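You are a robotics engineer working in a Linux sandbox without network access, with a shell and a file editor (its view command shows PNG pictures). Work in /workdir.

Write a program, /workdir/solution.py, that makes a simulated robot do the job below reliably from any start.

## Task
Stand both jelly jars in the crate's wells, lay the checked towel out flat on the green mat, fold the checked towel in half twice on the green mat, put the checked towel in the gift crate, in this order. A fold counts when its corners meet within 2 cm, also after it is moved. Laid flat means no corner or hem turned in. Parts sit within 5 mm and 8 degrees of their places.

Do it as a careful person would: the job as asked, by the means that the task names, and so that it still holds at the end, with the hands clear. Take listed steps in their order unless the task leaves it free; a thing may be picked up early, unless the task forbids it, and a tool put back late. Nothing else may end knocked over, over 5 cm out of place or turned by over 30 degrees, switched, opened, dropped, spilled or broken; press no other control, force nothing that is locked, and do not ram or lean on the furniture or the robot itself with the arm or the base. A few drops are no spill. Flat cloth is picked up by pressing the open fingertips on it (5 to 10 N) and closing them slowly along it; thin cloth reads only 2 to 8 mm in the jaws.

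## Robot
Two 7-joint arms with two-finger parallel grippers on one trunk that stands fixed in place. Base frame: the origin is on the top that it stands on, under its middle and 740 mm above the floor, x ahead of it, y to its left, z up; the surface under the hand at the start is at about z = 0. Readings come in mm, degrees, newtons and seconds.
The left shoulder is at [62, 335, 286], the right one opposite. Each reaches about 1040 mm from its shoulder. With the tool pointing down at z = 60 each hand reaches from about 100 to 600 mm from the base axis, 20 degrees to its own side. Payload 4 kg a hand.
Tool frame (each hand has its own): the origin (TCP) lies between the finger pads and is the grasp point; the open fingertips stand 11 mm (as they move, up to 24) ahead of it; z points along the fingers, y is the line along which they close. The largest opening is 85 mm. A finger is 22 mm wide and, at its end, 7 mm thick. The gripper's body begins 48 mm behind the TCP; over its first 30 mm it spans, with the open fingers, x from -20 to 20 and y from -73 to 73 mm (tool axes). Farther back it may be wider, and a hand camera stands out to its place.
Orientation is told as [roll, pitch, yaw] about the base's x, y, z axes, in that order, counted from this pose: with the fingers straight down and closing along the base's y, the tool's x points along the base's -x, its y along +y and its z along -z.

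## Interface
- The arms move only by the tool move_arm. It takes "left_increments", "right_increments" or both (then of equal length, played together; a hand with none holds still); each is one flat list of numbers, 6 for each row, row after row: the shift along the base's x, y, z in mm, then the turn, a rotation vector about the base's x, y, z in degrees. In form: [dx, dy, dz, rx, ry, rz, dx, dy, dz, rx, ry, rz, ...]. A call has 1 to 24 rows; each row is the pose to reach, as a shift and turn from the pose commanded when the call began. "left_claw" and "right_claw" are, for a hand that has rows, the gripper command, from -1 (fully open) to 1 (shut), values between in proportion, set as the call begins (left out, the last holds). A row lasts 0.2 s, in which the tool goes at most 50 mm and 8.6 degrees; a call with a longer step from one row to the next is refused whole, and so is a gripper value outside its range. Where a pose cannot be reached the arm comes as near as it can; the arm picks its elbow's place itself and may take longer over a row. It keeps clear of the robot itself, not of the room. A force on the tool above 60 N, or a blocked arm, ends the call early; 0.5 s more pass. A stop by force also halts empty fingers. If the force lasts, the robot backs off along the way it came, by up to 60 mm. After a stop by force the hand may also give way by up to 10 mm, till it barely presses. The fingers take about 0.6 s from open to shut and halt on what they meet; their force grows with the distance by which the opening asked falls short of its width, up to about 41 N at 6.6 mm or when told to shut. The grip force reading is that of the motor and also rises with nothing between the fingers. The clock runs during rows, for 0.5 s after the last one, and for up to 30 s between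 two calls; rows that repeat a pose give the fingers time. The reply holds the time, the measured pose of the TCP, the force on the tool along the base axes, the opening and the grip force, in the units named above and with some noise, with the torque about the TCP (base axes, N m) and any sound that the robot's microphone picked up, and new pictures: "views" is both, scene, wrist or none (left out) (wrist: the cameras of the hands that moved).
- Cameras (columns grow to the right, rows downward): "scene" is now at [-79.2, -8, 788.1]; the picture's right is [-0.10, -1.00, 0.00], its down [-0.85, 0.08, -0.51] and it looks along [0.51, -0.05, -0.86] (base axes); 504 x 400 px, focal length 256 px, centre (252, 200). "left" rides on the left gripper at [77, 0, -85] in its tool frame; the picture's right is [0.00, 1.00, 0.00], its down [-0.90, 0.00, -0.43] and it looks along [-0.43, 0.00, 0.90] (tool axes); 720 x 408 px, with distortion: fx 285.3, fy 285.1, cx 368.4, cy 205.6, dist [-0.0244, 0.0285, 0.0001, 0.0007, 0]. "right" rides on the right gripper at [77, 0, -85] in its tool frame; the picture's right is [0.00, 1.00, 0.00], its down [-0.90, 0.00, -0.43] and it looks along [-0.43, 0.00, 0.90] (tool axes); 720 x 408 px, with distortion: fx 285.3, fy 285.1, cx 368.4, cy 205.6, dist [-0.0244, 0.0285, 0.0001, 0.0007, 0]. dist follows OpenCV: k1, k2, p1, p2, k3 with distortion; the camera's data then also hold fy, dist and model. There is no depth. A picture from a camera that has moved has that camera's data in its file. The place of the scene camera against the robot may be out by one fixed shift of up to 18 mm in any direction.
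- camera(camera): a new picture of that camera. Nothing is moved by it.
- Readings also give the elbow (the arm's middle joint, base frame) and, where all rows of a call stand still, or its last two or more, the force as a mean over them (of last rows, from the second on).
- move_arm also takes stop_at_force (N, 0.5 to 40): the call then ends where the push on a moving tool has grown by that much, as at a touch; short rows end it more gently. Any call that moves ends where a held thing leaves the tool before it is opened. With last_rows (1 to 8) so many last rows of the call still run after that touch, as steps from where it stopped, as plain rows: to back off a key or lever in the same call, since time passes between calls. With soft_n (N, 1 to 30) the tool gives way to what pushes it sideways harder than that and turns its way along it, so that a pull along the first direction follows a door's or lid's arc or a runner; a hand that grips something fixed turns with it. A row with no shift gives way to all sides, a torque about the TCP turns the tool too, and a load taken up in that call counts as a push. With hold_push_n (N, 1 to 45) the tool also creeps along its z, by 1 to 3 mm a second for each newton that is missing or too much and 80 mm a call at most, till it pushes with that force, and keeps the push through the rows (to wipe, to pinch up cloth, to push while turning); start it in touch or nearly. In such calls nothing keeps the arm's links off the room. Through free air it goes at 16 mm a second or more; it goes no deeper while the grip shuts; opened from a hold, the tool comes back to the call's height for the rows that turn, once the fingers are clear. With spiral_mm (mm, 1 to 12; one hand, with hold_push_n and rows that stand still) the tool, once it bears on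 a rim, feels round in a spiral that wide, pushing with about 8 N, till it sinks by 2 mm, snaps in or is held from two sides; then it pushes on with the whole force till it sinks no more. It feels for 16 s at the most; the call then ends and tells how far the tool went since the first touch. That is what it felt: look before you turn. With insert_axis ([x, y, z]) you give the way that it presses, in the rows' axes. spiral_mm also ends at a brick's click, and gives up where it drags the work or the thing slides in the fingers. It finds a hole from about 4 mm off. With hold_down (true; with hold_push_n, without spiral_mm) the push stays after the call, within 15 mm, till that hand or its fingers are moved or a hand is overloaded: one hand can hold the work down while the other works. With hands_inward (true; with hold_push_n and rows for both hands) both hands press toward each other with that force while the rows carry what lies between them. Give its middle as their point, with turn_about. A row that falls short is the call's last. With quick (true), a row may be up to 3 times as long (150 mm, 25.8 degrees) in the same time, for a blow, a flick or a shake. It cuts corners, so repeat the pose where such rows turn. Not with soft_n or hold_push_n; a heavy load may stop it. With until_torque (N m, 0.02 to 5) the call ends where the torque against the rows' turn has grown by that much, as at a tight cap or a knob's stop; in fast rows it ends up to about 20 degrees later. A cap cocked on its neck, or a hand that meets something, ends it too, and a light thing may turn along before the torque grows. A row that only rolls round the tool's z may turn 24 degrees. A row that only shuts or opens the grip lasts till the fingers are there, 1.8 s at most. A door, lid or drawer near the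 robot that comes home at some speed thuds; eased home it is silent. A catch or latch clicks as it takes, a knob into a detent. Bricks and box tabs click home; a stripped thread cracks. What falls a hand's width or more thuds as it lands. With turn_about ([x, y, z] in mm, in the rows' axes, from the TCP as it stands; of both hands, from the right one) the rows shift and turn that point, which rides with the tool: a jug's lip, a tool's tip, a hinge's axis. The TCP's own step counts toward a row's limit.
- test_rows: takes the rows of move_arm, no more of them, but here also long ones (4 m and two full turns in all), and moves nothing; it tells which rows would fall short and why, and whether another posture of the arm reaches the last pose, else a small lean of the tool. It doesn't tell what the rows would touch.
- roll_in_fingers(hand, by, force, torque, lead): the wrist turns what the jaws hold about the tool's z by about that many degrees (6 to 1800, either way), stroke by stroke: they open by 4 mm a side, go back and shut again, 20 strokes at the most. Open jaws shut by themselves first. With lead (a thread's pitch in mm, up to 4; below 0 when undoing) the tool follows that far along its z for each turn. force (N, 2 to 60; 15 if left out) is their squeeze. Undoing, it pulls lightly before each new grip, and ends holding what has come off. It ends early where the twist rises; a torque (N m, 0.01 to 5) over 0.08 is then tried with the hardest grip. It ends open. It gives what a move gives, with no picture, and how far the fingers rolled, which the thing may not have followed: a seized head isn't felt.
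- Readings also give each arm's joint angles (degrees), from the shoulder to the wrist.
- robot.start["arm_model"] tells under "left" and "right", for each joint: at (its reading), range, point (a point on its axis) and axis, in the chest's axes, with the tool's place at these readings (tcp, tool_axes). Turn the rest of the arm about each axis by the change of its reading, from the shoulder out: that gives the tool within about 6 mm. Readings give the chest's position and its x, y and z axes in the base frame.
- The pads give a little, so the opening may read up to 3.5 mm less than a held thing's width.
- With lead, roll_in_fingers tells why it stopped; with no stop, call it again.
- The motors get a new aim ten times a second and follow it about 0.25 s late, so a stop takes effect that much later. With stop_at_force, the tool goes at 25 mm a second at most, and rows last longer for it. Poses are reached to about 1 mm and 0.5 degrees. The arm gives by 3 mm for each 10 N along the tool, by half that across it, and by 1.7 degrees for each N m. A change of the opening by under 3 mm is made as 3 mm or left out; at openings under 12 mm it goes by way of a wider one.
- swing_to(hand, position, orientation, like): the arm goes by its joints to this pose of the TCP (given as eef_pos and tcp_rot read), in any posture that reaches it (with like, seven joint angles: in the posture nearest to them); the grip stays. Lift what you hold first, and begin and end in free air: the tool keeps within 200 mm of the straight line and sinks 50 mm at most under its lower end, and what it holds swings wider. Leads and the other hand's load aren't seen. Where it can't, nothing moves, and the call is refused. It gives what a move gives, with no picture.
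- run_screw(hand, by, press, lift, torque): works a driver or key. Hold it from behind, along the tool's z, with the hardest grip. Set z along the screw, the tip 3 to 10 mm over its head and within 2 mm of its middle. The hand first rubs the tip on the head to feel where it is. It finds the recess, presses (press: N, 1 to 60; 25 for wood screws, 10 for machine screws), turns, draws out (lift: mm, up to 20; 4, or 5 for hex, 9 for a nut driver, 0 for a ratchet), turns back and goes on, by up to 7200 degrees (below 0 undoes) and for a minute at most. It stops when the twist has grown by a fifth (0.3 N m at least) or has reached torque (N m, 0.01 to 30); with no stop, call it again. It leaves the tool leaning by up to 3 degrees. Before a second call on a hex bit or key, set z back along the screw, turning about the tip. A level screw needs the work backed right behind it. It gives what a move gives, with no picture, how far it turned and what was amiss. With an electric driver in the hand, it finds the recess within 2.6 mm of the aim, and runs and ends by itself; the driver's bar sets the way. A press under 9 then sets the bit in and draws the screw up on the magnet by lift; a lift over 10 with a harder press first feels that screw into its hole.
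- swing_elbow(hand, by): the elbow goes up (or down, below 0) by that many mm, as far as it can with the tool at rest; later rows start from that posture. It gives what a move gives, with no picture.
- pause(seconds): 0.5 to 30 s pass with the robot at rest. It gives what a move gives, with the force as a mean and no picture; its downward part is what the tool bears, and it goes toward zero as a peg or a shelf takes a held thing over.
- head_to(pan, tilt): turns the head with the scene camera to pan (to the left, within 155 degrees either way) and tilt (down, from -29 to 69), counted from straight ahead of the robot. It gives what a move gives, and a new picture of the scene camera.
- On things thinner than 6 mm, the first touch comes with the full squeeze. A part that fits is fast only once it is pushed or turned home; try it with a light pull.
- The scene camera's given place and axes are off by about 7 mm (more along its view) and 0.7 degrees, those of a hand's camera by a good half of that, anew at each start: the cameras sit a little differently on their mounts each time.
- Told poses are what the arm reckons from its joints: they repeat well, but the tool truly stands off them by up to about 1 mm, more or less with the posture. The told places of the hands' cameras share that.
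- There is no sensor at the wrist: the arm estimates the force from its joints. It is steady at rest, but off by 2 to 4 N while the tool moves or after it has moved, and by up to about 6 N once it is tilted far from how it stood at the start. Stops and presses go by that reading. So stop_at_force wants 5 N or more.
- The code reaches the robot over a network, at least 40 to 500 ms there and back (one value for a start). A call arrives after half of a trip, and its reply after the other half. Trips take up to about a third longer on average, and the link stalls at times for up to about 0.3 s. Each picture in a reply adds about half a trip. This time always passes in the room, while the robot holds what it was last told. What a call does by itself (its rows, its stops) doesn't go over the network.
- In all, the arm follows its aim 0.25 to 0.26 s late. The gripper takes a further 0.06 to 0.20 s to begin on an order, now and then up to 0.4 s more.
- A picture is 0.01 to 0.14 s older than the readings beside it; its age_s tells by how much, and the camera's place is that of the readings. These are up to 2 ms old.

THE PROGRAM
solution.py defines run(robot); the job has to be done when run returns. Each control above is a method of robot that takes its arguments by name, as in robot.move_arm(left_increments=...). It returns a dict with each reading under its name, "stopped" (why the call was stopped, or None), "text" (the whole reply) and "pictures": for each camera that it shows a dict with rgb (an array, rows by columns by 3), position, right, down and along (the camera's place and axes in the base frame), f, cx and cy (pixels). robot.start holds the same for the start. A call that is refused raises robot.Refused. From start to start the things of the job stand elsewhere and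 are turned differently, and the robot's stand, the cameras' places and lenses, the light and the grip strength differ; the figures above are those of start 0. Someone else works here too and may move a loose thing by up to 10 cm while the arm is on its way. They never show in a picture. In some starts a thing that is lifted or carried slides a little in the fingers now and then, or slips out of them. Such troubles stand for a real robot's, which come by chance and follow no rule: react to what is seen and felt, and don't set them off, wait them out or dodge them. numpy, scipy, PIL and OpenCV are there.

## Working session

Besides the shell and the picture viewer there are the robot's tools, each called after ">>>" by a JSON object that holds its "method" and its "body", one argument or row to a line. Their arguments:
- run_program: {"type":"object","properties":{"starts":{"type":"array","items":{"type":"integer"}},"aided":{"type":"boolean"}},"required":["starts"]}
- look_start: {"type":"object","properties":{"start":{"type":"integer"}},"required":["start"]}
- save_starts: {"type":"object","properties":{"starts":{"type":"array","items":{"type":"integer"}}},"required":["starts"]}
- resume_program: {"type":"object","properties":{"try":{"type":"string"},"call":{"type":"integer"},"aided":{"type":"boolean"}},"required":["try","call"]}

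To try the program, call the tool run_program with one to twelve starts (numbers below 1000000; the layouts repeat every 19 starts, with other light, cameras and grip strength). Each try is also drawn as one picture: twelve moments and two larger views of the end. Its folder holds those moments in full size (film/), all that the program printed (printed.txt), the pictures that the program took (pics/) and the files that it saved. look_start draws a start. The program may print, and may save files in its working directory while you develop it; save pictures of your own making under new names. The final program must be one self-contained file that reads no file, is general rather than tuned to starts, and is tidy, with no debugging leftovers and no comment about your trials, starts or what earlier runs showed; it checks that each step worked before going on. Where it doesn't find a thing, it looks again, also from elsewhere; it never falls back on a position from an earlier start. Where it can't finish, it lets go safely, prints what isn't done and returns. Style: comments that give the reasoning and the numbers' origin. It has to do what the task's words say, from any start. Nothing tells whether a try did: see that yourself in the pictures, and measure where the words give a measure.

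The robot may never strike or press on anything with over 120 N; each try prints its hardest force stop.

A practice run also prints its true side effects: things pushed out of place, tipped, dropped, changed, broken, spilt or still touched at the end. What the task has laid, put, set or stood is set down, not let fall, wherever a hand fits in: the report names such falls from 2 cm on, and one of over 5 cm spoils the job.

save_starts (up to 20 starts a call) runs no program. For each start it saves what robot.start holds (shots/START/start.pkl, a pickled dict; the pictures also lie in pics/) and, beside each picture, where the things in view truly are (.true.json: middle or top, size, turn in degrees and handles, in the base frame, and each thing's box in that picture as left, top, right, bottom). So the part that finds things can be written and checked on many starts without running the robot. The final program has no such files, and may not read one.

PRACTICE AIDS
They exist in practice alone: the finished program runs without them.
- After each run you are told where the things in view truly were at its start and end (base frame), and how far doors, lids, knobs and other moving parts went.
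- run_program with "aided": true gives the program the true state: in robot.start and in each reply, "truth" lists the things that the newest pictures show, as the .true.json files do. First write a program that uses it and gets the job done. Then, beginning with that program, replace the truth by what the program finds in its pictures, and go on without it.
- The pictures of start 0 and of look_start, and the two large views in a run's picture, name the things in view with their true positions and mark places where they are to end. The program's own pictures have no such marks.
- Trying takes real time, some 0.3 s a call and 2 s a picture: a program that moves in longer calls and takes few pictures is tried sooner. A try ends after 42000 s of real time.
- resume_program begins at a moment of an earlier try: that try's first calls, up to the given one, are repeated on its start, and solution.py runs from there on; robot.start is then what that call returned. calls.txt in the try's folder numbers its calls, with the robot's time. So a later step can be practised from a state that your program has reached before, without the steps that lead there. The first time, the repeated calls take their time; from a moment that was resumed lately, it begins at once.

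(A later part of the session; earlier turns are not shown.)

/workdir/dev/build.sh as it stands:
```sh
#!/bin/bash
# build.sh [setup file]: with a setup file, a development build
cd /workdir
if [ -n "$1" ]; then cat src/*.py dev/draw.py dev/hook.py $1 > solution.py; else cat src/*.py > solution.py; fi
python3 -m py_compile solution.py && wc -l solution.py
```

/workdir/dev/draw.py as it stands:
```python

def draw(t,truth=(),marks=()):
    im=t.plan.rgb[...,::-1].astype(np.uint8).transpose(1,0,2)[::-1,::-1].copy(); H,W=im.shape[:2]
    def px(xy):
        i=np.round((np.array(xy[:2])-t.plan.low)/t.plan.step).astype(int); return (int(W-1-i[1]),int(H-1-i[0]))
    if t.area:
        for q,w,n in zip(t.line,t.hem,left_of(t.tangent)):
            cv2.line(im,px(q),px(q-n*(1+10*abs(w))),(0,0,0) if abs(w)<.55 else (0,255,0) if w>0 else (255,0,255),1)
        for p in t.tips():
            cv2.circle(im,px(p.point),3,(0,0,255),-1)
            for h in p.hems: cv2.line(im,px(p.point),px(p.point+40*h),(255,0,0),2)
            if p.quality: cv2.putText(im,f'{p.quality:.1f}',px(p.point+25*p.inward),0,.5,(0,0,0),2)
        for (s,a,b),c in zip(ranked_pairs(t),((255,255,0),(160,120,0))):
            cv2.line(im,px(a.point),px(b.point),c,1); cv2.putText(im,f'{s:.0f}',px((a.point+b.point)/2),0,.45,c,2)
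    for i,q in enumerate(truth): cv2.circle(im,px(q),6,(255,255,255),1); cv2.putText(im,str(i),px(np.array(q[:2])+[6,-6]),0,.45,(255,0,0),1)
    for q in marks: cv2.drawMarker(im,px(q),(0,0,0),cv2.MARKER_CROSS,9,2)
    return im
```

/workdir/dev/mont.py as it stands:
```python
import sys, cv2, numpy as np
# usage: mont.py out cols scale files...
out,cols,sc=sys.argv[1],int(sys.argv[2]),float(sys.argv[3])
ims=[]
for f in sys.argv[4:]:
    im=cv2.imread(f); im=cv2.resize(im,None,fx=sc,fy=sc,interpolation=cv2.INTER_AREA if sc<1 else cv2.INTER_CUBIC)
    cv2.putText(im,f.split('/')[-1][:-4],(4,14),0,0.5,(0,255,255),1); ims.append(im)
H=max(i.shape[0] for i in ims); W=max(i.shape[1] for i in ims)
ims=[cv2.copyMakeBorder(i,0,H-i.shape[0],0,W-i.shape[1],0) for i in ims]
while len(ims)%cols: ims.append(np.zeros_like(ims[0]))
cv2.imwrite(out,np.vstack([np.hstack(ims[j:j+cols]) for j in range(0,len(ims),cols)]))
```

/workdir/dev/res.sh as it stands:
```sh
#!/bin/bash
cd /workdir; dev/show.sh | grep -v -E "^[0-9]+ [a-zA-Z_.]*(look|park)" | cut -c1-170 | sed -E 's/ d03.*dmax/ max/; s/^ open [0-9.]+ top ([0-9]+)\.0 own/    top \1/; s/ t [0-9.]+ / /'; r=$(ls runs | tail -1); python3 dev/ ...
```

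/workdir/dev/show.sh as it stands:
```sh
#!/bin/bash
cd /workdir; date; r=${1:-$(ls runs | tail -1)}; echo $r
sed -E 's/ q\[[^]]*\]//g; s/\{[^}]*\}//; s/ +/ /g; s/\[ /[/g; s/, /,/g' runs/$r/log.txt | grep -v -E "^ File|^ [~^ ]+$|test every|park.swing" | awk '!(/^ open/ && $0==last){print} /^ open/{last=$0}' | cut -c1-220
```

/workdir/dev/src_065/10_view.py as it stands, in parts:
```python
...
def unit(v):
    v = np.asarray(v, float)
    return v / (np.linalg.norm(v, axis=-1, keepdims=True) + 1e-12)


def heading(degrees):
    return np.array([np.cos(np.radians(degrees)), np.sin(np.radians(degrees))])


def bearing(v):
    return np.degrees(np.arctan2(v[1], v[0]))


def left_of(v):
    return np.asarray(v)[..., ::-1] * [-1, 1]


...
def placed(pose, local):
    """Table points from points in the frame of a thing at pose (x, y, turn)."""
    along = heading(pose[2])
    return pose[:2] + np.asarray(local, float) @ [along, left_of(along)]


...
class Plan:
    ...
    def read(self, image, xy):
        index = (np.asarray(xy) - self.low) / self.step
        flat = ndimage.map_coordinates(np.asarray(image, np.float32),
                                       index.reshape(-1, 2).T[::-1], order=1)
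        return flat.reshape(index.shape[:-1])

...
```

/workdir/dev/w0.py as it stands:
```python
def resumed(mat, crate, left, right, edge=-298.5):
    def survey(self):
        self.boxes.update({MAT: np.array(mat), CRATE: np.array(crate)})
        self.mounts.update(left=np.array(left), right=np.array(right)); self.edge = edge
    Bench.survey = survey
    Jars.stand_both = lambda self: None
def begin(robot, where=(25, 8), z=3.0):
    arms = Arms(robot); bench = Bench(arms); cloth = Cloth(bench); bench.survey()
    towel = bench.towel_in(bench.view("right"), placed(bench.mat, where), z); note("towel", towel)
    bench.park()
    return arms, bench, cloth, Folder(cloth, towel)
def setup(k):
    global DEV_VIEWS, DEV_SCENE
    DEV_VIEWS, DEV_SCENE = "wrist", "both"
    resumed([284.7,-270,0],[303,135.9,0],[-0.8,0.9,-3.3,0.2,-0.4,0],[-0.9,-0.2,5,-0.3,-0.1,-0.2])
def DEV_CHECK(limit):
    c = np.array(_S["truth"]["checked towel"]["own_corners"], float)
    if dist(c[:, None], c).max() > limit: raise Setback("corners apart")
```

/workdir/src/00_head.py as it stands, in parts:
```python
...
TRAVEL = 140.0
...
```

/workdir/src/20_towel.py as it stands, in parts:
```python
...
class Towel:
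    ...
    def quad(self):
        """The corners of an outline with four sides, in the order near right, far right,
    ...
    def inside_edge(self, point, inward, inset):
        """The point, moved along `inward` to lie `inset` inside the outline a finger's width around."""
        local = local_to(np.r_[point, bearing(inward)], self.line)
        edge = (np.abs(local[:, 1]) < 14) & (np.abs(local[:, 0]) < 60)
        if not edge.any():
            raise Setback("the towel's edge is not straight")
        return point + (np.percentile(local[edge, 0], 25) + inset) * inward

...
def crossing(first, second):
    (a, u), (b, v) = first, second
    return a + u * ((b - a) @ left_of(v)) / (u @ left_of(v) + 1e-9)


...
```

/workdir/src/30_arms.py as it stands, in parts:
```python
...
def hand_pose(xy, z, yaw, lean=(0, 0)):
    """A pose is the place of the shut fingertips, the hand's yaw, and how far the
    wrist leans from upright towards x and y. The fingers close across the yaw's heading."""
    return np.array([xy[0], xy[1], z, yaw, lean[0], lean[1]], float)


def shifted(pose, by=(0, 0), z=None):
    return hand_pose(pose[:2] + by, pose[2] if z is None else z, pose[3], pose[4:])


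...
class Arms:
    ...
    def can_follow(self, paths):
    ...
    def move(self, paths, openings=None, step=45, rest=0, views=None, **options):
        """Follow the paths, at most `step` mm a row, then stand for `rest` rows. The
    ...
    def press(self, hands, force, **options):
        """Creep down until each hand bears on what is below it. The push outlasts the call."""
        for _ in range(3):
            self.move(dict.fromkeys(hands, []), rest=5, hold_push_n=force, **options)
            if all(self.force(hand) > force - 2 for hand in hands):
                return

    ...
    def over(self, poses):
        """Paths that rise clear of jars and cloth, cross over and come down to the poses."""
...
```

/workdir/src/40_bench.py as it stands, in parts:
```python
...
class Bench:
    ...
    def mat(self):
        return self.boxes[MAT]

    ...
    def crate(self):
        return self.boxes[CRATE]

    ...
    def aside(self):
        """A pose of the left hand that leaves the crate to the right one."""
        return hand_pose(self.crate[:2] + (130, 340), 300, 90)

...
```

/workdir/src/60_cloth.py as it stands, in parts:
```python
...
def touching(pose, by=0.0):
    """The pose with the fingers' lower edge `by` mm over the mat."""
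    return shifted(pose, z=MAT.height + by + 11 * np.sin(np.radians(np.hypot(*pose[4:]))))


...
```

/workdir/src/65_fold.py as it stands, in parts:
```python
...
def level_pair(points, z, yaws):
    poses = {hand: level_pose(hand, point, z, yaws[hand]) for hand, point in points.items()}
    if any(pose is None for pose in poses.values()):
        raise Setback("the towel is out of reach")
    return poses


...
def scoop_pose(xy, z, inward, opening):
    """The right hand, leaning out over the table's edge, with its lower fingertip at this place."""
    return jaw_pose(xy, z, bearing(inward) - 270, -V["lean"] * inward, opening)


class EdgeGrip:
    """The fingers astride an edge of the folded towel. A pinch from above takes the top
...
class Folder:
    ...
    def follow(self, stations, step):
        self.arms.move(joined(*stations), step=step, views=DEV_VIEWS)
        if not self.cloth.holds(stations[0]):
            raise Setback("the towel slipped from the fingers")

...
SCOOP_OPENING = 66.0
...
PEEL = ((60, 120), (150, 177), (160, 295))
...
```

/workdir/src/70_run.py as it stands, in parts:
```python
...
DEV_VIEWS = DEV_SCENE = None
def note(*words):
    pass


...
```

```bash
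cd /workdir && dev/res.sh right 15
```

```text
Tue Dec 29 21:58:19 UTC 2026
080_start7
TOWEL 0 area 0.25 open 0.26 top 22.0 own [[441,-157,3],[445,-159,4],[443,-148,4],[439,-153,10]] max 11
NOTE apex [378.1 -367.5]
2 stow2.slide l:[432.6 476.4 299.9 89.9 -0.1 0. ] F[-0.5,-1.4,-0.1] w85.2 r:[378.1 -355.4 70. -179.6 0. -5.4] F[1.0,1.6,1.9] w35.5 
3 stow2.slide r:[377.7 -355.7 10.7 -180.1 -0. -5.5] F[-0.3,1.8,2.9] w35.5 
4 slide.press r:[377.9 -355.1 6.5 -180.1 -0. -5.3] F[-0.3,0.9,2.3] w35.5 [-0.06,0.02]
    top 23 [[441,-157,3],[445,-159,4],[443,-148,4],[439,-153,10]] max 11
5 slide.press r:[378.1 -355.3 4. -180.1 -0. -5.3] F[0.4,0.3,5.6] w35.5 [0.21,0.21]
    top 25 [[441,-157,3],[445,-159,4],[443,-148,4],[439,-153,10]] max 11
6 stow2.slide r:[378.4 -347.2 5.2 -180.1 -0.1 -7.8] F[0.1,-1.9,4.7] w18.0 [0.23,0.11]
    top 28 [[441,-157,3],[445,-159,4],[443,-149,4],[439,-154,10]] max 10
7 stow2.slide r:[378.7 -337.8 6.6 -180. 0.1 -8.2] F[0.0,-2.1,6.1] w6.5 [0.01,-0.19]
    top 37 [[441,-157,3],[445,-159,4],[443,-148,4],[439,-153,10]] max 11
8 stow2.slide r:[377. -570.1 9.9 -180. 0.1 -0. ] F[0.2,3.3,2.3] w5.5 
    top 31 [[438,-376,3],[442,-379,4],[438,-372,4],[434,-377,9]] max 10
9 stow2.slide r:[378.4 -585.3 11.6 -180. 0.1 0.1] F[-0.5,1.9,1.4] w36.5 
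    top 25 [[438,-376,3],[442,-379,4],[438,-372,4],[434,-377,9]] max 10
10 stow2.scoop r:[378. -594.4 32.2 -180.1 -0.2 -52.1] F[1.3,1.1,2.2] w66.5 
11 stow2.scoop r:[377.9 -546.7 -15.4 -180.2 -0.3 -52. ] F[0.3,-1.6,0.7] w66.5 
12 stow2.scoop r:[378. -546.5 26.1 -179.7 0.2 -51.9] F[1.3,0.3,0.1] w66.5 
    top 23 [[438,-376,3],[442,-379,4],[438,-372,4],[434,-377,9]] max 10
13 stow2.scoop r:[378.3 -552.6 22.3 -180.4 0.1 -52.1] F[1.6,1.7,0.2] w52.3 
14 stow2.scoop r:[378.5 -557.8 18.8 -180.2 -0.3 -51.9] F[1.7,1.4,2.6] w39.6 
15 stow2.scoop r:[377.2 -563.7 13.7 -179.7 0.2 -52. ] F[2.2,0.6,1.2] w26.4 
16 stow2.scoop r:[378.5 -567.3 9.7 -180.2 -0.3 -52. ] F[1.6,1.0,2.6] w13.7 
17 stow2.scoop r:[378.6 -571.6 5.4 -180. 0.3 -52.3] F[1.4,2.2,5.8] w6.7 
    top 29 [[438,-378,3],[442,-381,4],[438,-376,5],[434,-381,9]] max 9
18 test right hand would fall short: row 16 (row 16: the arm would meet the robot's body; short by 4.0 mm and 1.0 degrees; another posture of the arm reaches the last pos
NOTE reach False
19 stow2 r:[377.8 -408.9 293.6 -179.9 -0. 0.1] F[0.2,1.2,-1.1] w4.8 
    top 315 [[437,-401,101],[434,-399,96],[435,-388,97],[434,-388,103]] max 14
20 stow2 r:[363.6 113.8 294.6 -266.4 -0.2 -0. ] F[-0.5,0.8,-0.1] w4.8 
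21 stow2 r:[391.5 135.4 221.6 -270. 0.3 0.1] F[-1.0,0.4,1.5] w4.8 
    top 243 [[389,83,27],[392,83,22],[399,85,21],[400,85,29]] max 12
22 stow2 r:[391.2 135.3 222.1 -270. 0.2 0.1] F[-1.1,0.3,1.6] w4.8 
23 stow2 r:[312.3 136. 144.2 -270. 0.2 0.1] F[1.1,2.1,1.5] w4.8 
    top 166 [[361,72,6],[378,76,6],[401,92,6],[400,99,8]] max 47
24 stow2 r:[193. 135.8 23.4 -269.8 -21.5 -0.2] F[0.4,1.5,2.3] w4.8 
    top 43 [[361,72,6],[372,73,7],[385,86,6],[381,89,11]] max 28
25 stow2 r:[193.1 135.6 23.9 -269.8 -21.5 -0.2] F[-0.6,1.8,1.7] w29.5 
Traceback (most recent call last):
<run_path>.Setback: the right hand fell short
```

View /workdir/view/m.png

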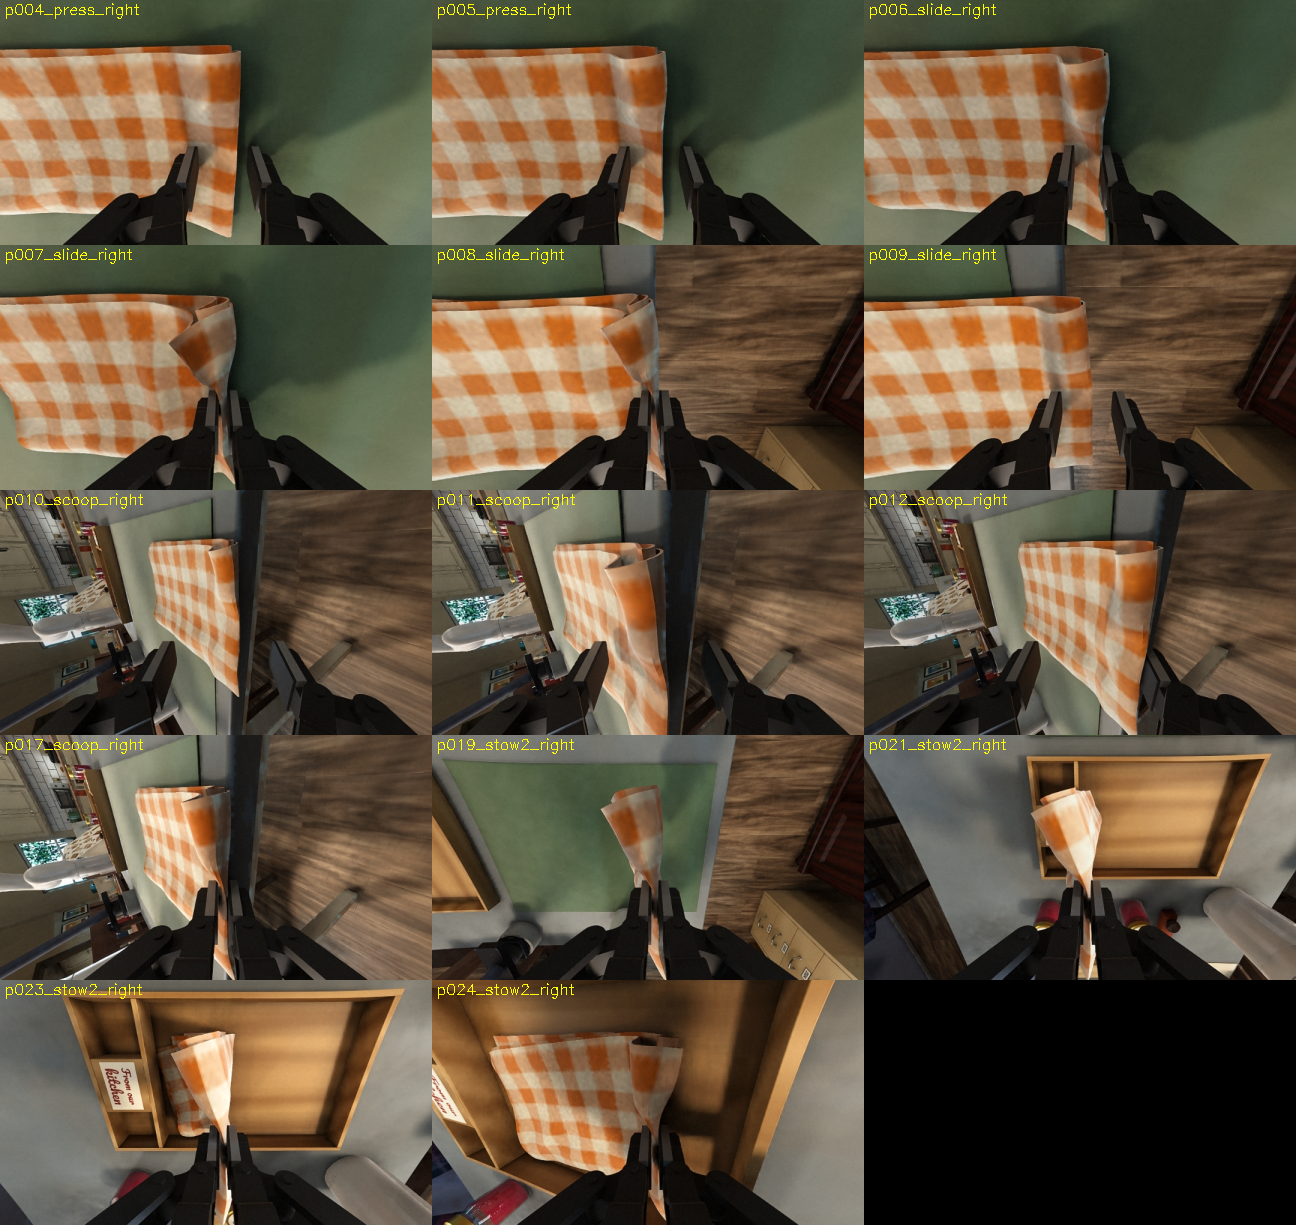

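```bash
cd /workdir && cat > dev/w8.py <<'EOF'
def nip(arms, bench, folder, bite=30, turn=270):
    square = folder.towel
    near, far, _, _ = square.quad()
    inward = left_of(unit(far - near)); apex = square.inside_edge((near + far) / 2, inward, 0)
    note("apex", apex)
    pose = level_pair({"right": apex + bite * inward}, 0, {"right": bearing(inward) - turn})["right"]
    grip = EdgeGrip(pose, inward, bite + 6, 4)
    arms.move(arms.over({"left": bench.aside(), "right": grip.pose(0, 70)}), {"right": grip.opening})
    arms.move({"right": [touching(grip.pose(0), 8)]}, step=35)
    arms.press(["right"], 6)
    for closed in (0.5, 1):
        arms.move({"right": [grip.pose(closed, arms.pose("right")[2])]}, {"right": grip.opening * (1 - closed)},
                  rest=1 + 2 * (closed == 1), hold_push_n=6, views="wrist")
    return pose, inward
def stow2(arms, bench, folder):
    pose, inward = nip(arms, bench, folder)
    folder.follow([{"right": [shifted(arms.pose("right"), z=27)]}], 15)
    up = [shifted(pose, on * inward, z) for on, z in PEEL]
    down = [hand_pose(placed(bench.crate, (x, 0)), z, bench.crate[2] - 270) for x, z in
            ((60, 295), (88, 232), (84, 202), (45, 182), (10, 155), (-106, 42), (-128, 22))]
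    note("reach", arms.can_follow({"right": up + down}))
    folder.follow([{"right": up}], 20)
    folder.follow([{"right": down[:2]}], 22)
    arms.move({"right": []}, rest=3)
    folder.follow([{"right": down[2:4]}], 16)
    folder.follow([{"right": down[4:5]}], 16)
    folder.follow([{"right": down[5:]}], 16)
    arms.move({"right": [shifted(arms.pose("right"), -8 * heading(bench.crate[2]))]}, {"right": 30}, rest=2)
    arms.move({"right": [shifted(arms.pose("right"), z=TRAVEL)]}, step=25, views="wrist")
def _run(robot):
    arms, bench, cloth, folder = begin(robot, (95, 0), 10.0)
    bench.edge = -299.3
    stow2(arms, bench, folder)
EOF
dev/build.sh "dev/w0.py dev/w8.py"
```

```text
1837 solution.py
```

>>> {"method": "resume_program", "body": {
  "try": "073_start7",
  "call": 101,
  "aided": true
}}

```text
start 7: the program ran to its end; ended at 291 s after 17 calls; force stops 0; side effects: none; picture: runs/081_start7/film.png
truly, at the start (base frame, mm): cactus jelly jar middle [473.0, 343.0, 41.0], turned 130.0 degrees; cactus jelly jar middle [281.0, 343.0, 41.0], turned -121.0 degrees; checked towel middle [612.0, -312.0, 19.0], its own corners [[735.0, -411.0, 16.0], [636.0, -414.0, 5.0], [522.0, -248.0, 1.0], [665.0, -242.0, 24.0]], 22% lying open; green mat top [285.0, -270.0, 2.0], turned 90.0 degrees; gift crate top [269.0, 135.0, 5.0], turned 90.0 degrees; gift crate middle [303.0, 135.0, 20.0], turned 90.0 degrees
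truly, at the end (base frame, mm): cactus jelly jar middle [473.0, 343.0, 41.0], turned 130.0 degrees; cactus jelly jar middle [281.0, 343.0, 41.0], turned -121.0 degrees; checked towel middle [263.0, 139.0, 9.0], its own corners [[353.0, 74.0, 6.0], [369.0, 81.0, 6.0], [375.0, 78.0, 7.0], [377.0, 87.0, 12.0]], 26% lying open; green mat top [285.0, -270.0, 2.0], turned 90.0 degrees; gift crate top [269.0, 135.0, 5.0], turned 90.0 degrees; gift crate middle [303.0, 135.0, 20.0], turned 90.0 degrees; press lid middle [348.0, 515.0, 21.0], turned 90.0 degrees; press lever middle [190.0, 480.0, 25.0], turned 180.0 degrees; press base middle [310.0, 730.0, 14.0], turned 90.0 degrees
0.25 | sim 291s wall 300s
```

```bash
cd /workdir && dev/res.sh right 9
```

```text
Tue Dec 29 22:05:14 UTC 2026
081_start7
TOWEL 0 area 0.25 open 0.26 top 22.0 own [[441,-157,3],[445,-159,4],[443,-148,4],[439,-153,10]] max 11
NOTE apex [378.1 -367.5]
2 stow2.nip l:[432.6 476.5 299.9 89.9 -0.1 0. ] F[-0.6,-0.5,0.4] w85.2 r:[378.1 -355.2 69.6 -180. 0.1 -5.3] F[1.1,0.9,2.3] w35.5 
3 stow2.nip r:[377.7 -355.7 11.3 -180. 0. -5.3] F[-0.3,0.2,1.3] w35.5 
4 nip.press r:[377.6 -355. 6.1 -180. -0. -5.3] F[0.0,-0.1,2.9] w35.5 [0.14,-0.13]
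5 nip.press r:[378.1 -355. 4. -180. 0. -5.3] F[-0.6,1.4,5.6] w36.0 [-0.07,-0.14]
6 stow2.nip r:[378. -347.1 5.1 -179.9 -0.2 -7.8] F[0.9,-1.6,3.6] w18.0 [0.36,0.12]
    top 28 [[441,-157,3],[445,-159,4],[443,-148,4],[439,-153,10]] max 11
7 stow2.nip r:[378.3 -338.2 6.3 -180.2 0.2 -8. ] F[-1.1,-3.4,5.8] w6.0 [0.17,-0.1]
    top 32 [[441,-157,3],[445,-159,4],[443,-148,4],[439,-153,10]] max 11
8 stow2 r:[377.6 -337.6 25.1 -180.2 0.2 -8.1] F[0.0,2.6,0.8] w4.8 
    top 44 [[441,-157,3],[445,-159,4],[443,-148,4],[439,-153,10]] max 11
NOTE reach True
10 stow2 r:[378.1 -177.3 295.1 -179.9 -0. 0.1] F[0.4,1.4,-0.3] w4.8 
    top 313 [[442,-188,99],[430,-185,91],[438,-173,94],[428,-171,93]] max 23
11 stow2 r:[391.1 135.5 231.5 -270. -0.1 0.2] F[0.3,1.7,2.0] w4.8 
    top 249 [[390,79,33],[390,85,27],[401,83,28],[401,92,28]] max 18
12 stow2 r:[391. 135.8 231.7 -270. -0.1 0.1] F[0.4,1.6,1.9] w4.8 
13 stow2 r:[347.9 136. 182.6 -270. -0.2 0.1] F[0.6,0.2,0.3] w4.8 
    top 200 [[356,74,6],[375,80,6],[383,75,7],[391,86,8]] max 37
14 stow2 r:[313.5 135.8 154.6 -270. 0.3 0.1] F[0.8,0.4,2.0] w4.8 
    top 172 [[356,73,6],[375,80,6],[383,75,6],[391,86,9]] max 37
15 stow2 r:[174.9 136.4 22.1 -269.9 -0.1 0.1] F[0.9,1.0,0.5] w4.8 
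    top 40 [[353,74,6],[369,81,6],[375,78,7],[377,87,12]] max 28
16 stow2 r:[166.5 136. 21.8 -269.9 -0.1 0.1] F[0.6,1.3,0.0] w29.5 
17 stow2 r:[166.4 136.2 140.4 -269.9 -0.1 -0. ] F[1.2,1.4,0.4] w29.5 
    top 27 [[353,74,6],[369,81,6],[375,78,7],[377,87,12]] max 28
```

View /workdir/view/m.png

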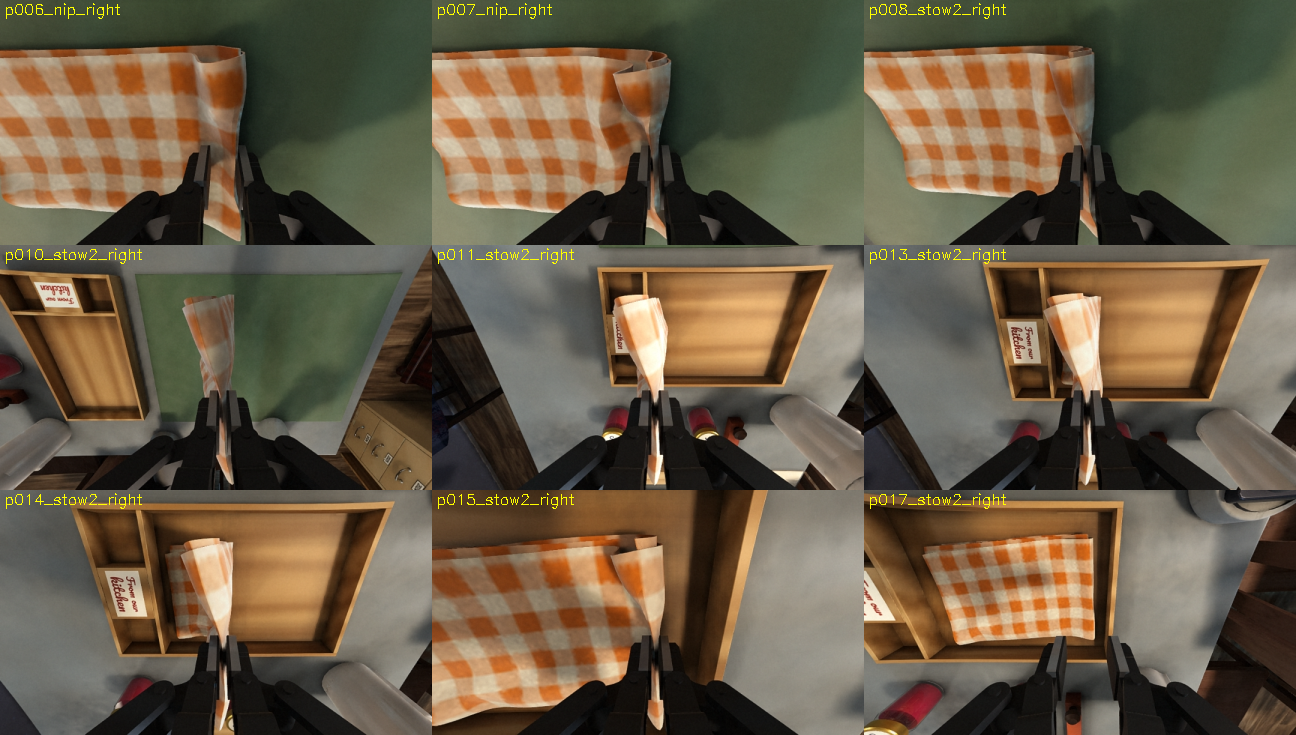

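```bash
cd /workdir && python3 - <<'EOF'
s=open('dev/w8.py').read()
a=s.index("def stow2"); b=s.index("def _run")
s=s[:a]+'''def stow2(arms, bench, folder):
    pose, inward = nip(arms, bench, folder, 33)
    folder.follow([{"right": [shifted(arms.pose("right"), z=27)]}], 15)
    up = [shifted(pose, on * inward, z) for on, z in PEEL]
    ahead = heading(bench.crate[2])
    def into(crate): return [hand_pose(placed(crate, (x, 0)), z, crate[2] - 90, lean * ahead) for x, z, lean in
            ((-150, 290, 20), (-205, 260, 25), (-205, 214, 25), (-130, 200, 28), (-75, 165, 30), (-40, 115, 30), (-10, 70, 30), (34, 50, 30), (45, 22, 15))]
    down = into(bench.crate)
    for c in ((253, 135, 0), (303, 185, 0), (303, 85, 0)):
        arms.can_follow({"right": up + into(np.array(c, float))})
    note("reach", arms.can_follow({"right": up + down}))
    folder.follow([{"right": up}], 20)
    folder.follow([{"right": down[:3]}], 22)
    arms.move({"right": []}, rest=2)
    folder.follow([{"right": down[3:5]}], 16)
    folder.follow([{"right": down[5:7]}], 16)
    folder.follow([{"right": down[7:8]}], 12)
    folder.follow([{"right": down[8:]}], 12)
    arms.move({"right": [shifted(arms.pose("right"), 8 * ahead)]}, {"right": 30}, rest=2)
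    arms.move({"right": [shifted(arms.pose("right"), z=TRAVEL)]}, step=25, views="wrist")
'''+s[b:]
open('dev/w8.py','w').write(s)
EOF
dev/build.sh "dev/w0.py dev/w8.py"
```

```text
1842 solution.py
```

>>> {"method": "resume_program", "body": {
  "try": "073_start7",
  "call": 101,
  "aided": true
}}

```text
start 7: the program ran to its end; ended at 294 s after 21 calls; force stops 0; side effects: none; picture: runs/082_start7/film.png
truly, at the start (base frame, mm): cactus jelly jar middle [473.0, 343.0, 41.0], turned 130.0 degrees; cactus jelly jar middle [281.0, 343.0, 41.0], turned -121.0 degrees; checked towel middle [612.0, -312.0, 19.0], its own corners [[735.0, -411.0, 16.0], [636.0, -414.0, 5.0], [522.0, -248.0, 1.0], [665.0, -242.0, 24.0]], 22% lying open; green mat top [285.0, -270.0, 2.0], turned 90.0 degrees; gift crate top [269.0, 135.0, 5.0], turned 90.0 degrees; gift crate middle [303.0, 135.0, 20.0], turned 90.0 degrees
truly, at the end (base frame, mm): cactus jelly jar middle [473.0, 343.0, 41.0], turned 130.0 degrees; cactus jelly jar middle [281.0, 343.0, 41.0], turned -121.0 degrees; checked towel middle [271.0, 134.0, 9.0], its own corners [[166.0, 205.0, 7.0], [163.0, 202.0, 11.0], [159.0, 185.0, 9.0], [176.0, 186.0, 13.0]], 27% lying open; green mat top [285.0, -270.0, 2.0], turned 90.0 degrees; gift crate top [269.0, 135.0, 5.0], turned 90.0 degrees; gift crate middle [303.0, 135.0, 20.0], turned 90.0 degrees; press lid middle [348.0, 515.0, 21.0], turned 90.0 degrees; press lever middle [190.0, 480.0, 25.0], turned 180.0 degrees; press base middle [310.0, 730.0, 14.0], turned 90.0 degrees
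0.25 | sim 294s wall 434s
```

```bash
cd /workdir && dev/res.sh right 9; grep test runs/$(ls runs | tail -1)/log.txt
```

```text
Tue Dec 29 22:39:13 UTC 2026
082_start7
TOWEL 0 area 0.25 open 0.26 top 22.0 own [[441,-157,3],[445,-159,4],[443,-148,4],[439,-153,10]] max 11
NOTE apex [378.1 -367.5]
2 stow2.nip l:[432.5 476.2 299.5 89.9 -0.1 0. ] F[-0.5,-1.5,0.0] w85.2 r:[378.2 -354.3 69.9 -179.8 0. -4.9] F[0.5,1.6,1.7] w38.9 
3 stow2.nip r:[378.2 -353.8 11.1 -179.8 0.1 -5. ] F[-0.4,0.0,1.9] w38.9 
4 nip.press r:[377.6 -353.4 6.7 -179.9 0. -4.9] F[0.0,0.2,2.2] w38.9 [0.14,-0.03]
5 nip.press r:[377.8 -353.6 3.8 -179.8 0. -4.8] F[-0.3,0.2,5.3] w38.9 [0.21,0.18]
6 stow2.nip r:[378.6 -345.3 5. -180.2 -0. -8. ] F[-1.1,-4.1,6.0] w17.5 [0.18,-0.31]
    top 29 [[441,-157,3],[445,-159,4],[443,-149,4],[439,-155,9]] max 10
7 stow2.nip r:[378.4 -334.8 7. -179.9 -0.3 -8.4] F[-0.4,-1.9,9.5] w9.1 [-0.05,0.0]
    top 35 [[441,-157,3],[445,-158,4],[443,-148,4],[439,-153,9]] max 10
8 stow2 r:[377.4 -333.4 24.7 -179.9 -0.2 -8.4] F[-0.4,2.4,-1.5] w4.8 
    top 47 [[441,-157,3],[445,-159,4],[443,-150,4],[439,-155,9]] max 9
NOTE reach True
13 stow2 r:[378.4 -174.4 295.4 -180.1 0.2 -0.1] F[-0.3,0.9,-1.2] w4.3 
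    top 312 [[438,-184,99],[434,-176,95],[415,-166,91],[416,-161,105]] max 32
14 stow2 r:[97.7 135.8 213.2 -89.9 24.8 -0.1] F[-1.6,0.9,1.7] w4.1 
    top 233 [[91,195,15],[89,191,11],[82,176,9],[83,178,29]] max 23
15 stow2 r:[97.8 135.8 213.7 -89.9 24.7 -0.1] F[-1.8,0.7,1.6] w4.1 
16 stow2 r:[228.1 136. 164.2 -90.3 29.8 0.1] F[-1.6,0.0,2.1] w4.1 
    top 191 [[115,197,9],[112,195,9],[109,181,7],[109,179,30]] max 28
17 stow2 r:[293.4 136.2 70.6 -90.2 30.2 -0. ] F[-1.9,0.3,2.3] w4.1 
    top 96 [[141,205,7],[139,203,11],[136,187,18],[151,186,13]] max 22
18 stow2 r:[336.1 135.7 49.9 -89.7 30.2 0.2] F[-3.9,1.1,0.4] w4.1 
    top 76 [[158,205,7],[156,202,11],[151,185,9],[168,186,13]] max 22
19 stow2 r:[348.6 135.8 22.4 -89.9 15.1 -0.2] F[-1.9,-0.1,2.3] w4.1 
    top 46 [[166,205,7],[163,202,11],[159,185,9],[176,186,13]] max 22
20 stow2 r:[356.8 135.8 21.7 -90. 15. -0.2] F[-1.9,1.0,0.3] w30.0 
21 stow2 r:[356.2 136.5 140.8 -89.9 15. -0.3] F[-0.2,-0.3,-1.2] w30.0 
    top 28 [[166,205,7],[163,202,11],[159,185,9],[176,186,13]] max 22
9 test every row is in reach
10 test every row is in reach
11 test every row is in reach
12 test every row is in reach
```

View /workdir/view/m.png

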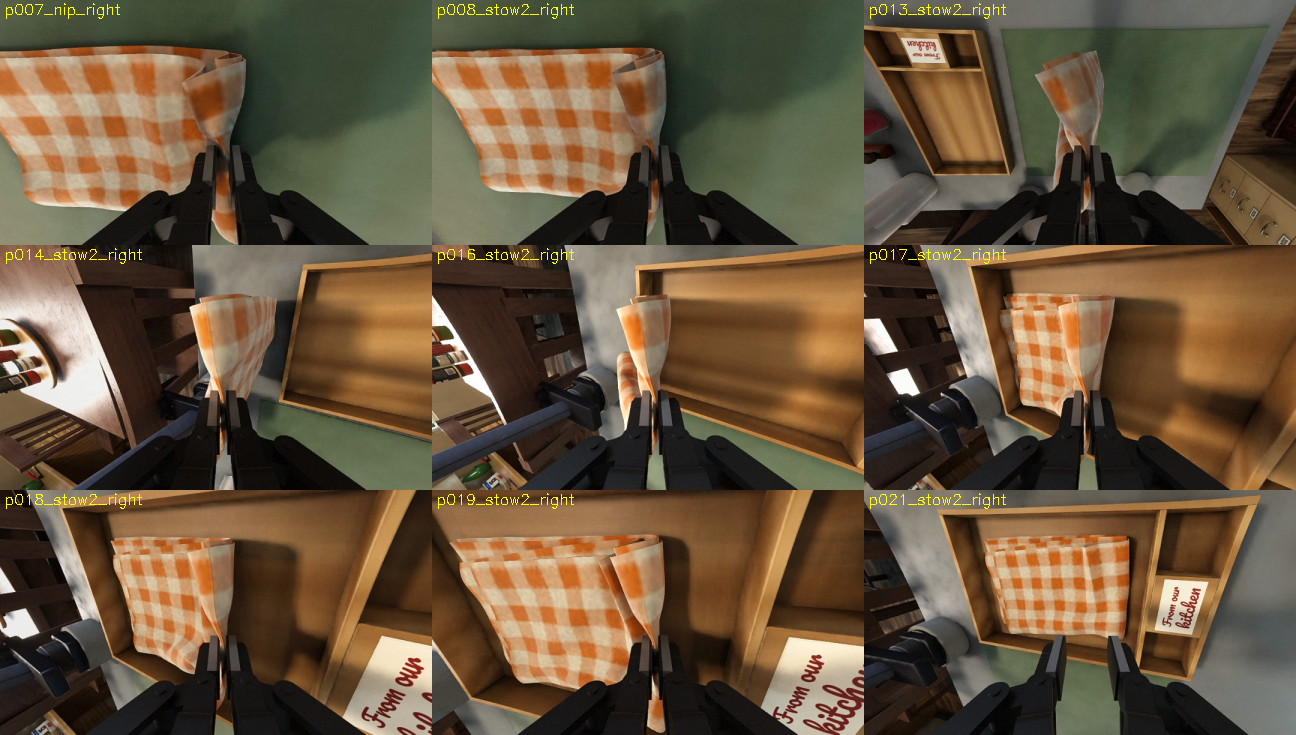

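```bash
cd /workdir && cat > dev/w8.py <<'EOF'
def scoop(arms, rim, along, lift=4):
    way = [scoop_pose(rim - out * along, z, along, SCOOP_OPENING) for out, z in ((58, 10), (52, -30), (2.5, -42), (2.5, lift))]
    arms.move(arms.over({"right": way[0]}), {"right": SCOOP_OPENING})
    arms.move({"right": way[1:3]}, step=12, rest=1, views="wrist")
    arms.move({"right": way[3:]}, step=6, rest=1, views="wrist")
    for opening in np.linspace(SCOOP_OPENING, 0, 6)[1:]:
        arms.move({"right": [scoop_pose(rim - 2.5 * along, lift, along, opening)]}, {"right": opening},
                  rest=1 + 2 * (opening == 0), views=DEV_VIEWS if opening == 0 else None)
def slide(arms, bench, folder, bite=29, over=47):
    square = folder.towel
    near, far, _, _ = square.quad()
    inward = left_of(unit(far - near)); apex = square.inside_edge((near + far) / 2, inward, 0)
    note("apex", apex)
    pose = level_pair({"right": apex + bite * inward}, 0, {"right": bearing(inward) - 270})["right"]
    grip = EdgeGrip(pose, inward, bite + 6, 4)
    arms.move(arms.over({"left": bench.aside(), "right": grip.pose(0, 70)}), {"right": grip.opening})
    arms.move({"right": [touching(grip.pose(0), 8)]}, step=35)
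    arms.press(["right"], 6)
    for closed in (0.5, 1):
        arms.move({"right": [grip.pose(closed, arms.pose("right")[2])]}, {"right": grip.opening * (1 - closed)},
                  rest=1 + 2 * (closed == 1), hold_push_n=6)
    along = heading(bench.mat[2] + 90)
    rim = crossing((apex, along), (placed(bench.mat, (0, bench.edge)), heading(bench.mat[2])))
    start = shifted(arms.pose("right"), z=12)
    end = hand_pose(rim + (bite - over) * along, 10, bearing(along) - 270)
    folder.follow([{"right": [start, end]}], 16)
    arms.move({"right": [shifted(end, -14 * along)]}, {"right": 36}, rest=2, views="wrist")
    return rim, along
def stow2(arms, bench, folder):
    rim, along = slide(arms, bench, folder)
    scoop(arms, rim, along)
    yaw = arms.pose("right")[3]
    up = [hand_pose(rim + on * along, z, yaw, lean * along) for on, z, lean in ((4, 40, -42), (50, 125, -20), (130, 195, 0), (160, 280, 0))]
    ahead = heading(bench.crate[2])
    down = [hand_pose(placed(bench.crate, (x, 0)), z, bench.crate[2] - 90, lean * ahead) for x, z, lean in
            ((-150, 275, 20), (-205, 245, 25), (-205, 200, 25), (-135, 186, 28), (-85, 152, 30), (-52, 108, 30), (-24, 68, 30), (20, 48, 30), (30, 22, 15))]
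    folder.follow([{"right": up}], 20)
    folder.follow([{"right": down[:3]}], 22)
    arms.move({"right": []}, rest=2)
    folder.follow([{"right": down[3:7]}], 16)
    folder.follow([{"right": down[7:]}], 12)
    arms.move({"right": [shifted(arms.pose("right"), 8 * ahead)]}, {"right": 30}, rest=2)
    arms.move({"right": [shifted(arms.pose("right"), z=TRAVEL)]}, step=25, views="wrist")
def _run(robot):
    arms, bench, cloth, folder = begin(robot, (95, 0), 10.0)
    bench.edge = -299.3
    stow2(arms, bench, folder)
EOF
dev/build.sh "dev/w0.py dev/w8.py"
```

```text
1851 solution.py
```

>>> {"method": "resume_program", "body": {
  "try": "073_start7",
  "call": 101,
  "aided": true
}}

```text
start 7: the program ran to its end; ended at 313 s after 25 calls; force stops 0; side effects: none; picture: runs/083_start7/film.png
truly, at the start (base frame, mm): cactus jelly jar middle [473.0, 343.0, 41.0], turned 130.0 degrees; cactus jelly jar middle [281.0, 343.0, 41.0], turned -121.0 degrees; checked towel middle [612.0, -312.0, 19.0], its own corners [[735.0, -411.0, 16.0], [636.0, -414.0, 5.0], [522.0, -248.0, 1.0], [665.0, -242.0, 24.0]], 22% lying open; green mat top [285.0, -270.0, 2.0], turned 90.0 degrees; gift crate top [269.0, 135.0, 5.0], turned 90.0 degrees; gift crate middle [303.0, 135.0, 20.0], turned 90.0 degrees
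truly, at the end (base frame, mm): cactus jelly jar middle [473.0, 343.0, 41.0], turned 130.0 degrees; cactus jelly jar middle [281.0, 343.0, 41.0], turned -121.0 degrees; checked towel middle [268.0, 138.0, 11.0], its own corners [[168.0, 217.0, 6.0], [158.0, 204.0, 10.0], [155.0, 187.0, 8.0], [176.0, 180.0, 12.0]], 26% lying open; green mat top [285.0, -270.0, 2.0], turned 90.0 degrees; gift crate top [269.0, 135.0, 5.0], turned 90.0 degrees; gift crate middle [303.0, 135.0, 20.0], turned 90.0 degrees; press lid middle [348.0, 515.0, 21.0], turned 90.0 degrees; press lever middle [190.0, 480.0, 25.0], turned 180.0 degrees; press base middle [310.0, 730.0, 14.0], turned 90.0 degrees
0.25 | sim 312s wall 765s
```

```bash
cd /workdir && dev/res.sh right 12
```

```text
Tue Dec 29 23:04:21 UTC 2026
083_start7
TOWEL 0 area 0.25 open 0.26 top 22.0 own [[441,-157,3],[445,-159,4],[443,-148,4],[439,-153,10]] max 11
NOTE apex [378.1 -367.5]
2 stow2.slide l:[432.3 476.3 299.9 89.9 -0.1 0. ] F[0.0,-1.5,-0.1] w85.2 r:[377.6 -356.6 69.3 -179.8 0.4 -5.6] F[0.4,1.7,1.3] w34.8 
3 stow2.slide r:[377.5 -355.6 11.5 -180.3 -0.1 -5.5] F[-0.2,0.3,2.0] w34.8 
4 slide.press r:[377.9 -355.1 6.3 -180.3 -0.2 -5.4] F[0.0,1.0,3.0] w34.8 [0.0,-0.12]
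5 slide.press r:[378. -354.8 4.3 -180.2 -0.2 -5.4] F[-0.2,1.5,5.7] w34.8 [-0.08,-0.06]
6 stow2.slide STOP stopped in row 2 (right hand): the held thing left the tool; r:[378.3 -348.5 5.2 -179.9 0. -8.1] F[0.1,-0.2,1.8] w17.3 [0.22,-0.01]
7 stow2.slide r:[378.5 -339. 5.9 -180. -0.1 -8.1] F[0.6,-2.8,5.8] w6.5 [0.09,-0.13]
8 stow2.slide r:[377.5 -587.1 7.9 -180.1 0.3 -0.1] F[1.0,2.9,2.3] w6.0 
    top 29 [[441,-393,3],[445,-396,4],[443,-387,4],[439,-392,10]] max 9
9 stow2.slide r:[377.9 -601. 10.1 -180.1 -0.2 0.1] F[-0.1,2.3,1.4] w36.0 
    top 20 [[441,-398,3],[445,-401,4],[443,-392,4],[439,-397,10]] max 9
10 stow2.scoop r:[378.8 -602. 32.7 -180. 0. -52. ] F[1.7,0.4,3.2] w66.0 
11 stow2.scoop r:[377.9 -546.5 -19.5 -180. -0. -51.8] F[1.7,-0.5,0.3] w66.0 
    top 20 [[441,-398,3],[445,-401,4],[443,-392,4],[439,-397,10]] max 9
12 stow2.scoop r:[378.4 -547. 25.4 -180. -0. -51.8] F[2.7,1.3,-1.2] w66.0 
    top 36 [[441,-398,3],[445,-401,4],[443,-392,4],[439,-397,10]] max 9
13 stow2.scoop r:[377.2 -552.2 22.4 -180. -0.1 -52.3] F[2.5,1.2,3.1] w53.3 
14 stow2.scoop r:[378.7 -558.7 18.7 -180. -0. -51.8] F[1.9,0.6,2.5] w40.1 
15 stow2.scoop r:[377.8 -562.8 14.5 -180. -0.1 -52.3] F[1.7,1.0,1.2] w25.9 
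16 stow2.scoop r:[378.5 -567.5 9.2 -180. 0. -51.8] F[2.0,1.5,0.6] w15.1 
17 stow2.scoop r:[377.6 -572.1 3.4 -180. -0.1 -52.2] F[2.0,2.5,1.4] w7.7 
    top 25 [[441,-398,3],[445,-401,5],[440,-394,5],[438,-408,9]] max 15
18 stow2 r:[378.4 -409.1 280.6 -180. 0.1 0.4] F[0.0,1.0,-0.5] w3.6 
    top 320 [[445,-410,99],[432,-398,90],[419,-394,89],[413,-391,111]] max 39
19 stow2 r:[177.6 74.7 275.4 -99.8 18.1 0.3] F[0.4,-0.1,-0.9] w3.6 
20 stow2 r:[98. 135.4 199.5 -89.9 25.1 0. ] F[-0.9,1.2,1.5] w3.6 
    top 236 [[94,207,19],[79,196,11],[69,179,11],[70,174,35]] max 44
21 stow2 r:[98.2 135.4 200. -89.9 25.1 0. ] F[-1.0,1.3,1.1] w3.6 
22 stow2 r:[279.2 135.7 67.3 -90.1 30.2 0.3] F[-2.3,0.7,1.2] w3.6 
    top 102 [[144,219,6],[138,205,21],[136,190,24],[150,181,14]] max 39
23 stow2 r:[332.5 136.4 23.5 -90. 15.1 -0.5] F[-2.5,1.4,2.8] w3.6 
    top 62 [[167,216,6],[157,203,10],[154,187,8],[174,180,12]] max 37
24 stow2 r:[339.9 136.2 22.3 -90. 15.1 -0.5] F[-1.2,0.0,1.4] w30.5 
25 stow2 r:[340.6 136.7 140.5 -90.1 15.1 -0.2] F[-1.9,0.0,-0.4] w30.5 
    top 43 [[168,217,6],[158,204,10],[155,187,8],[176,180,12]] max 38
```

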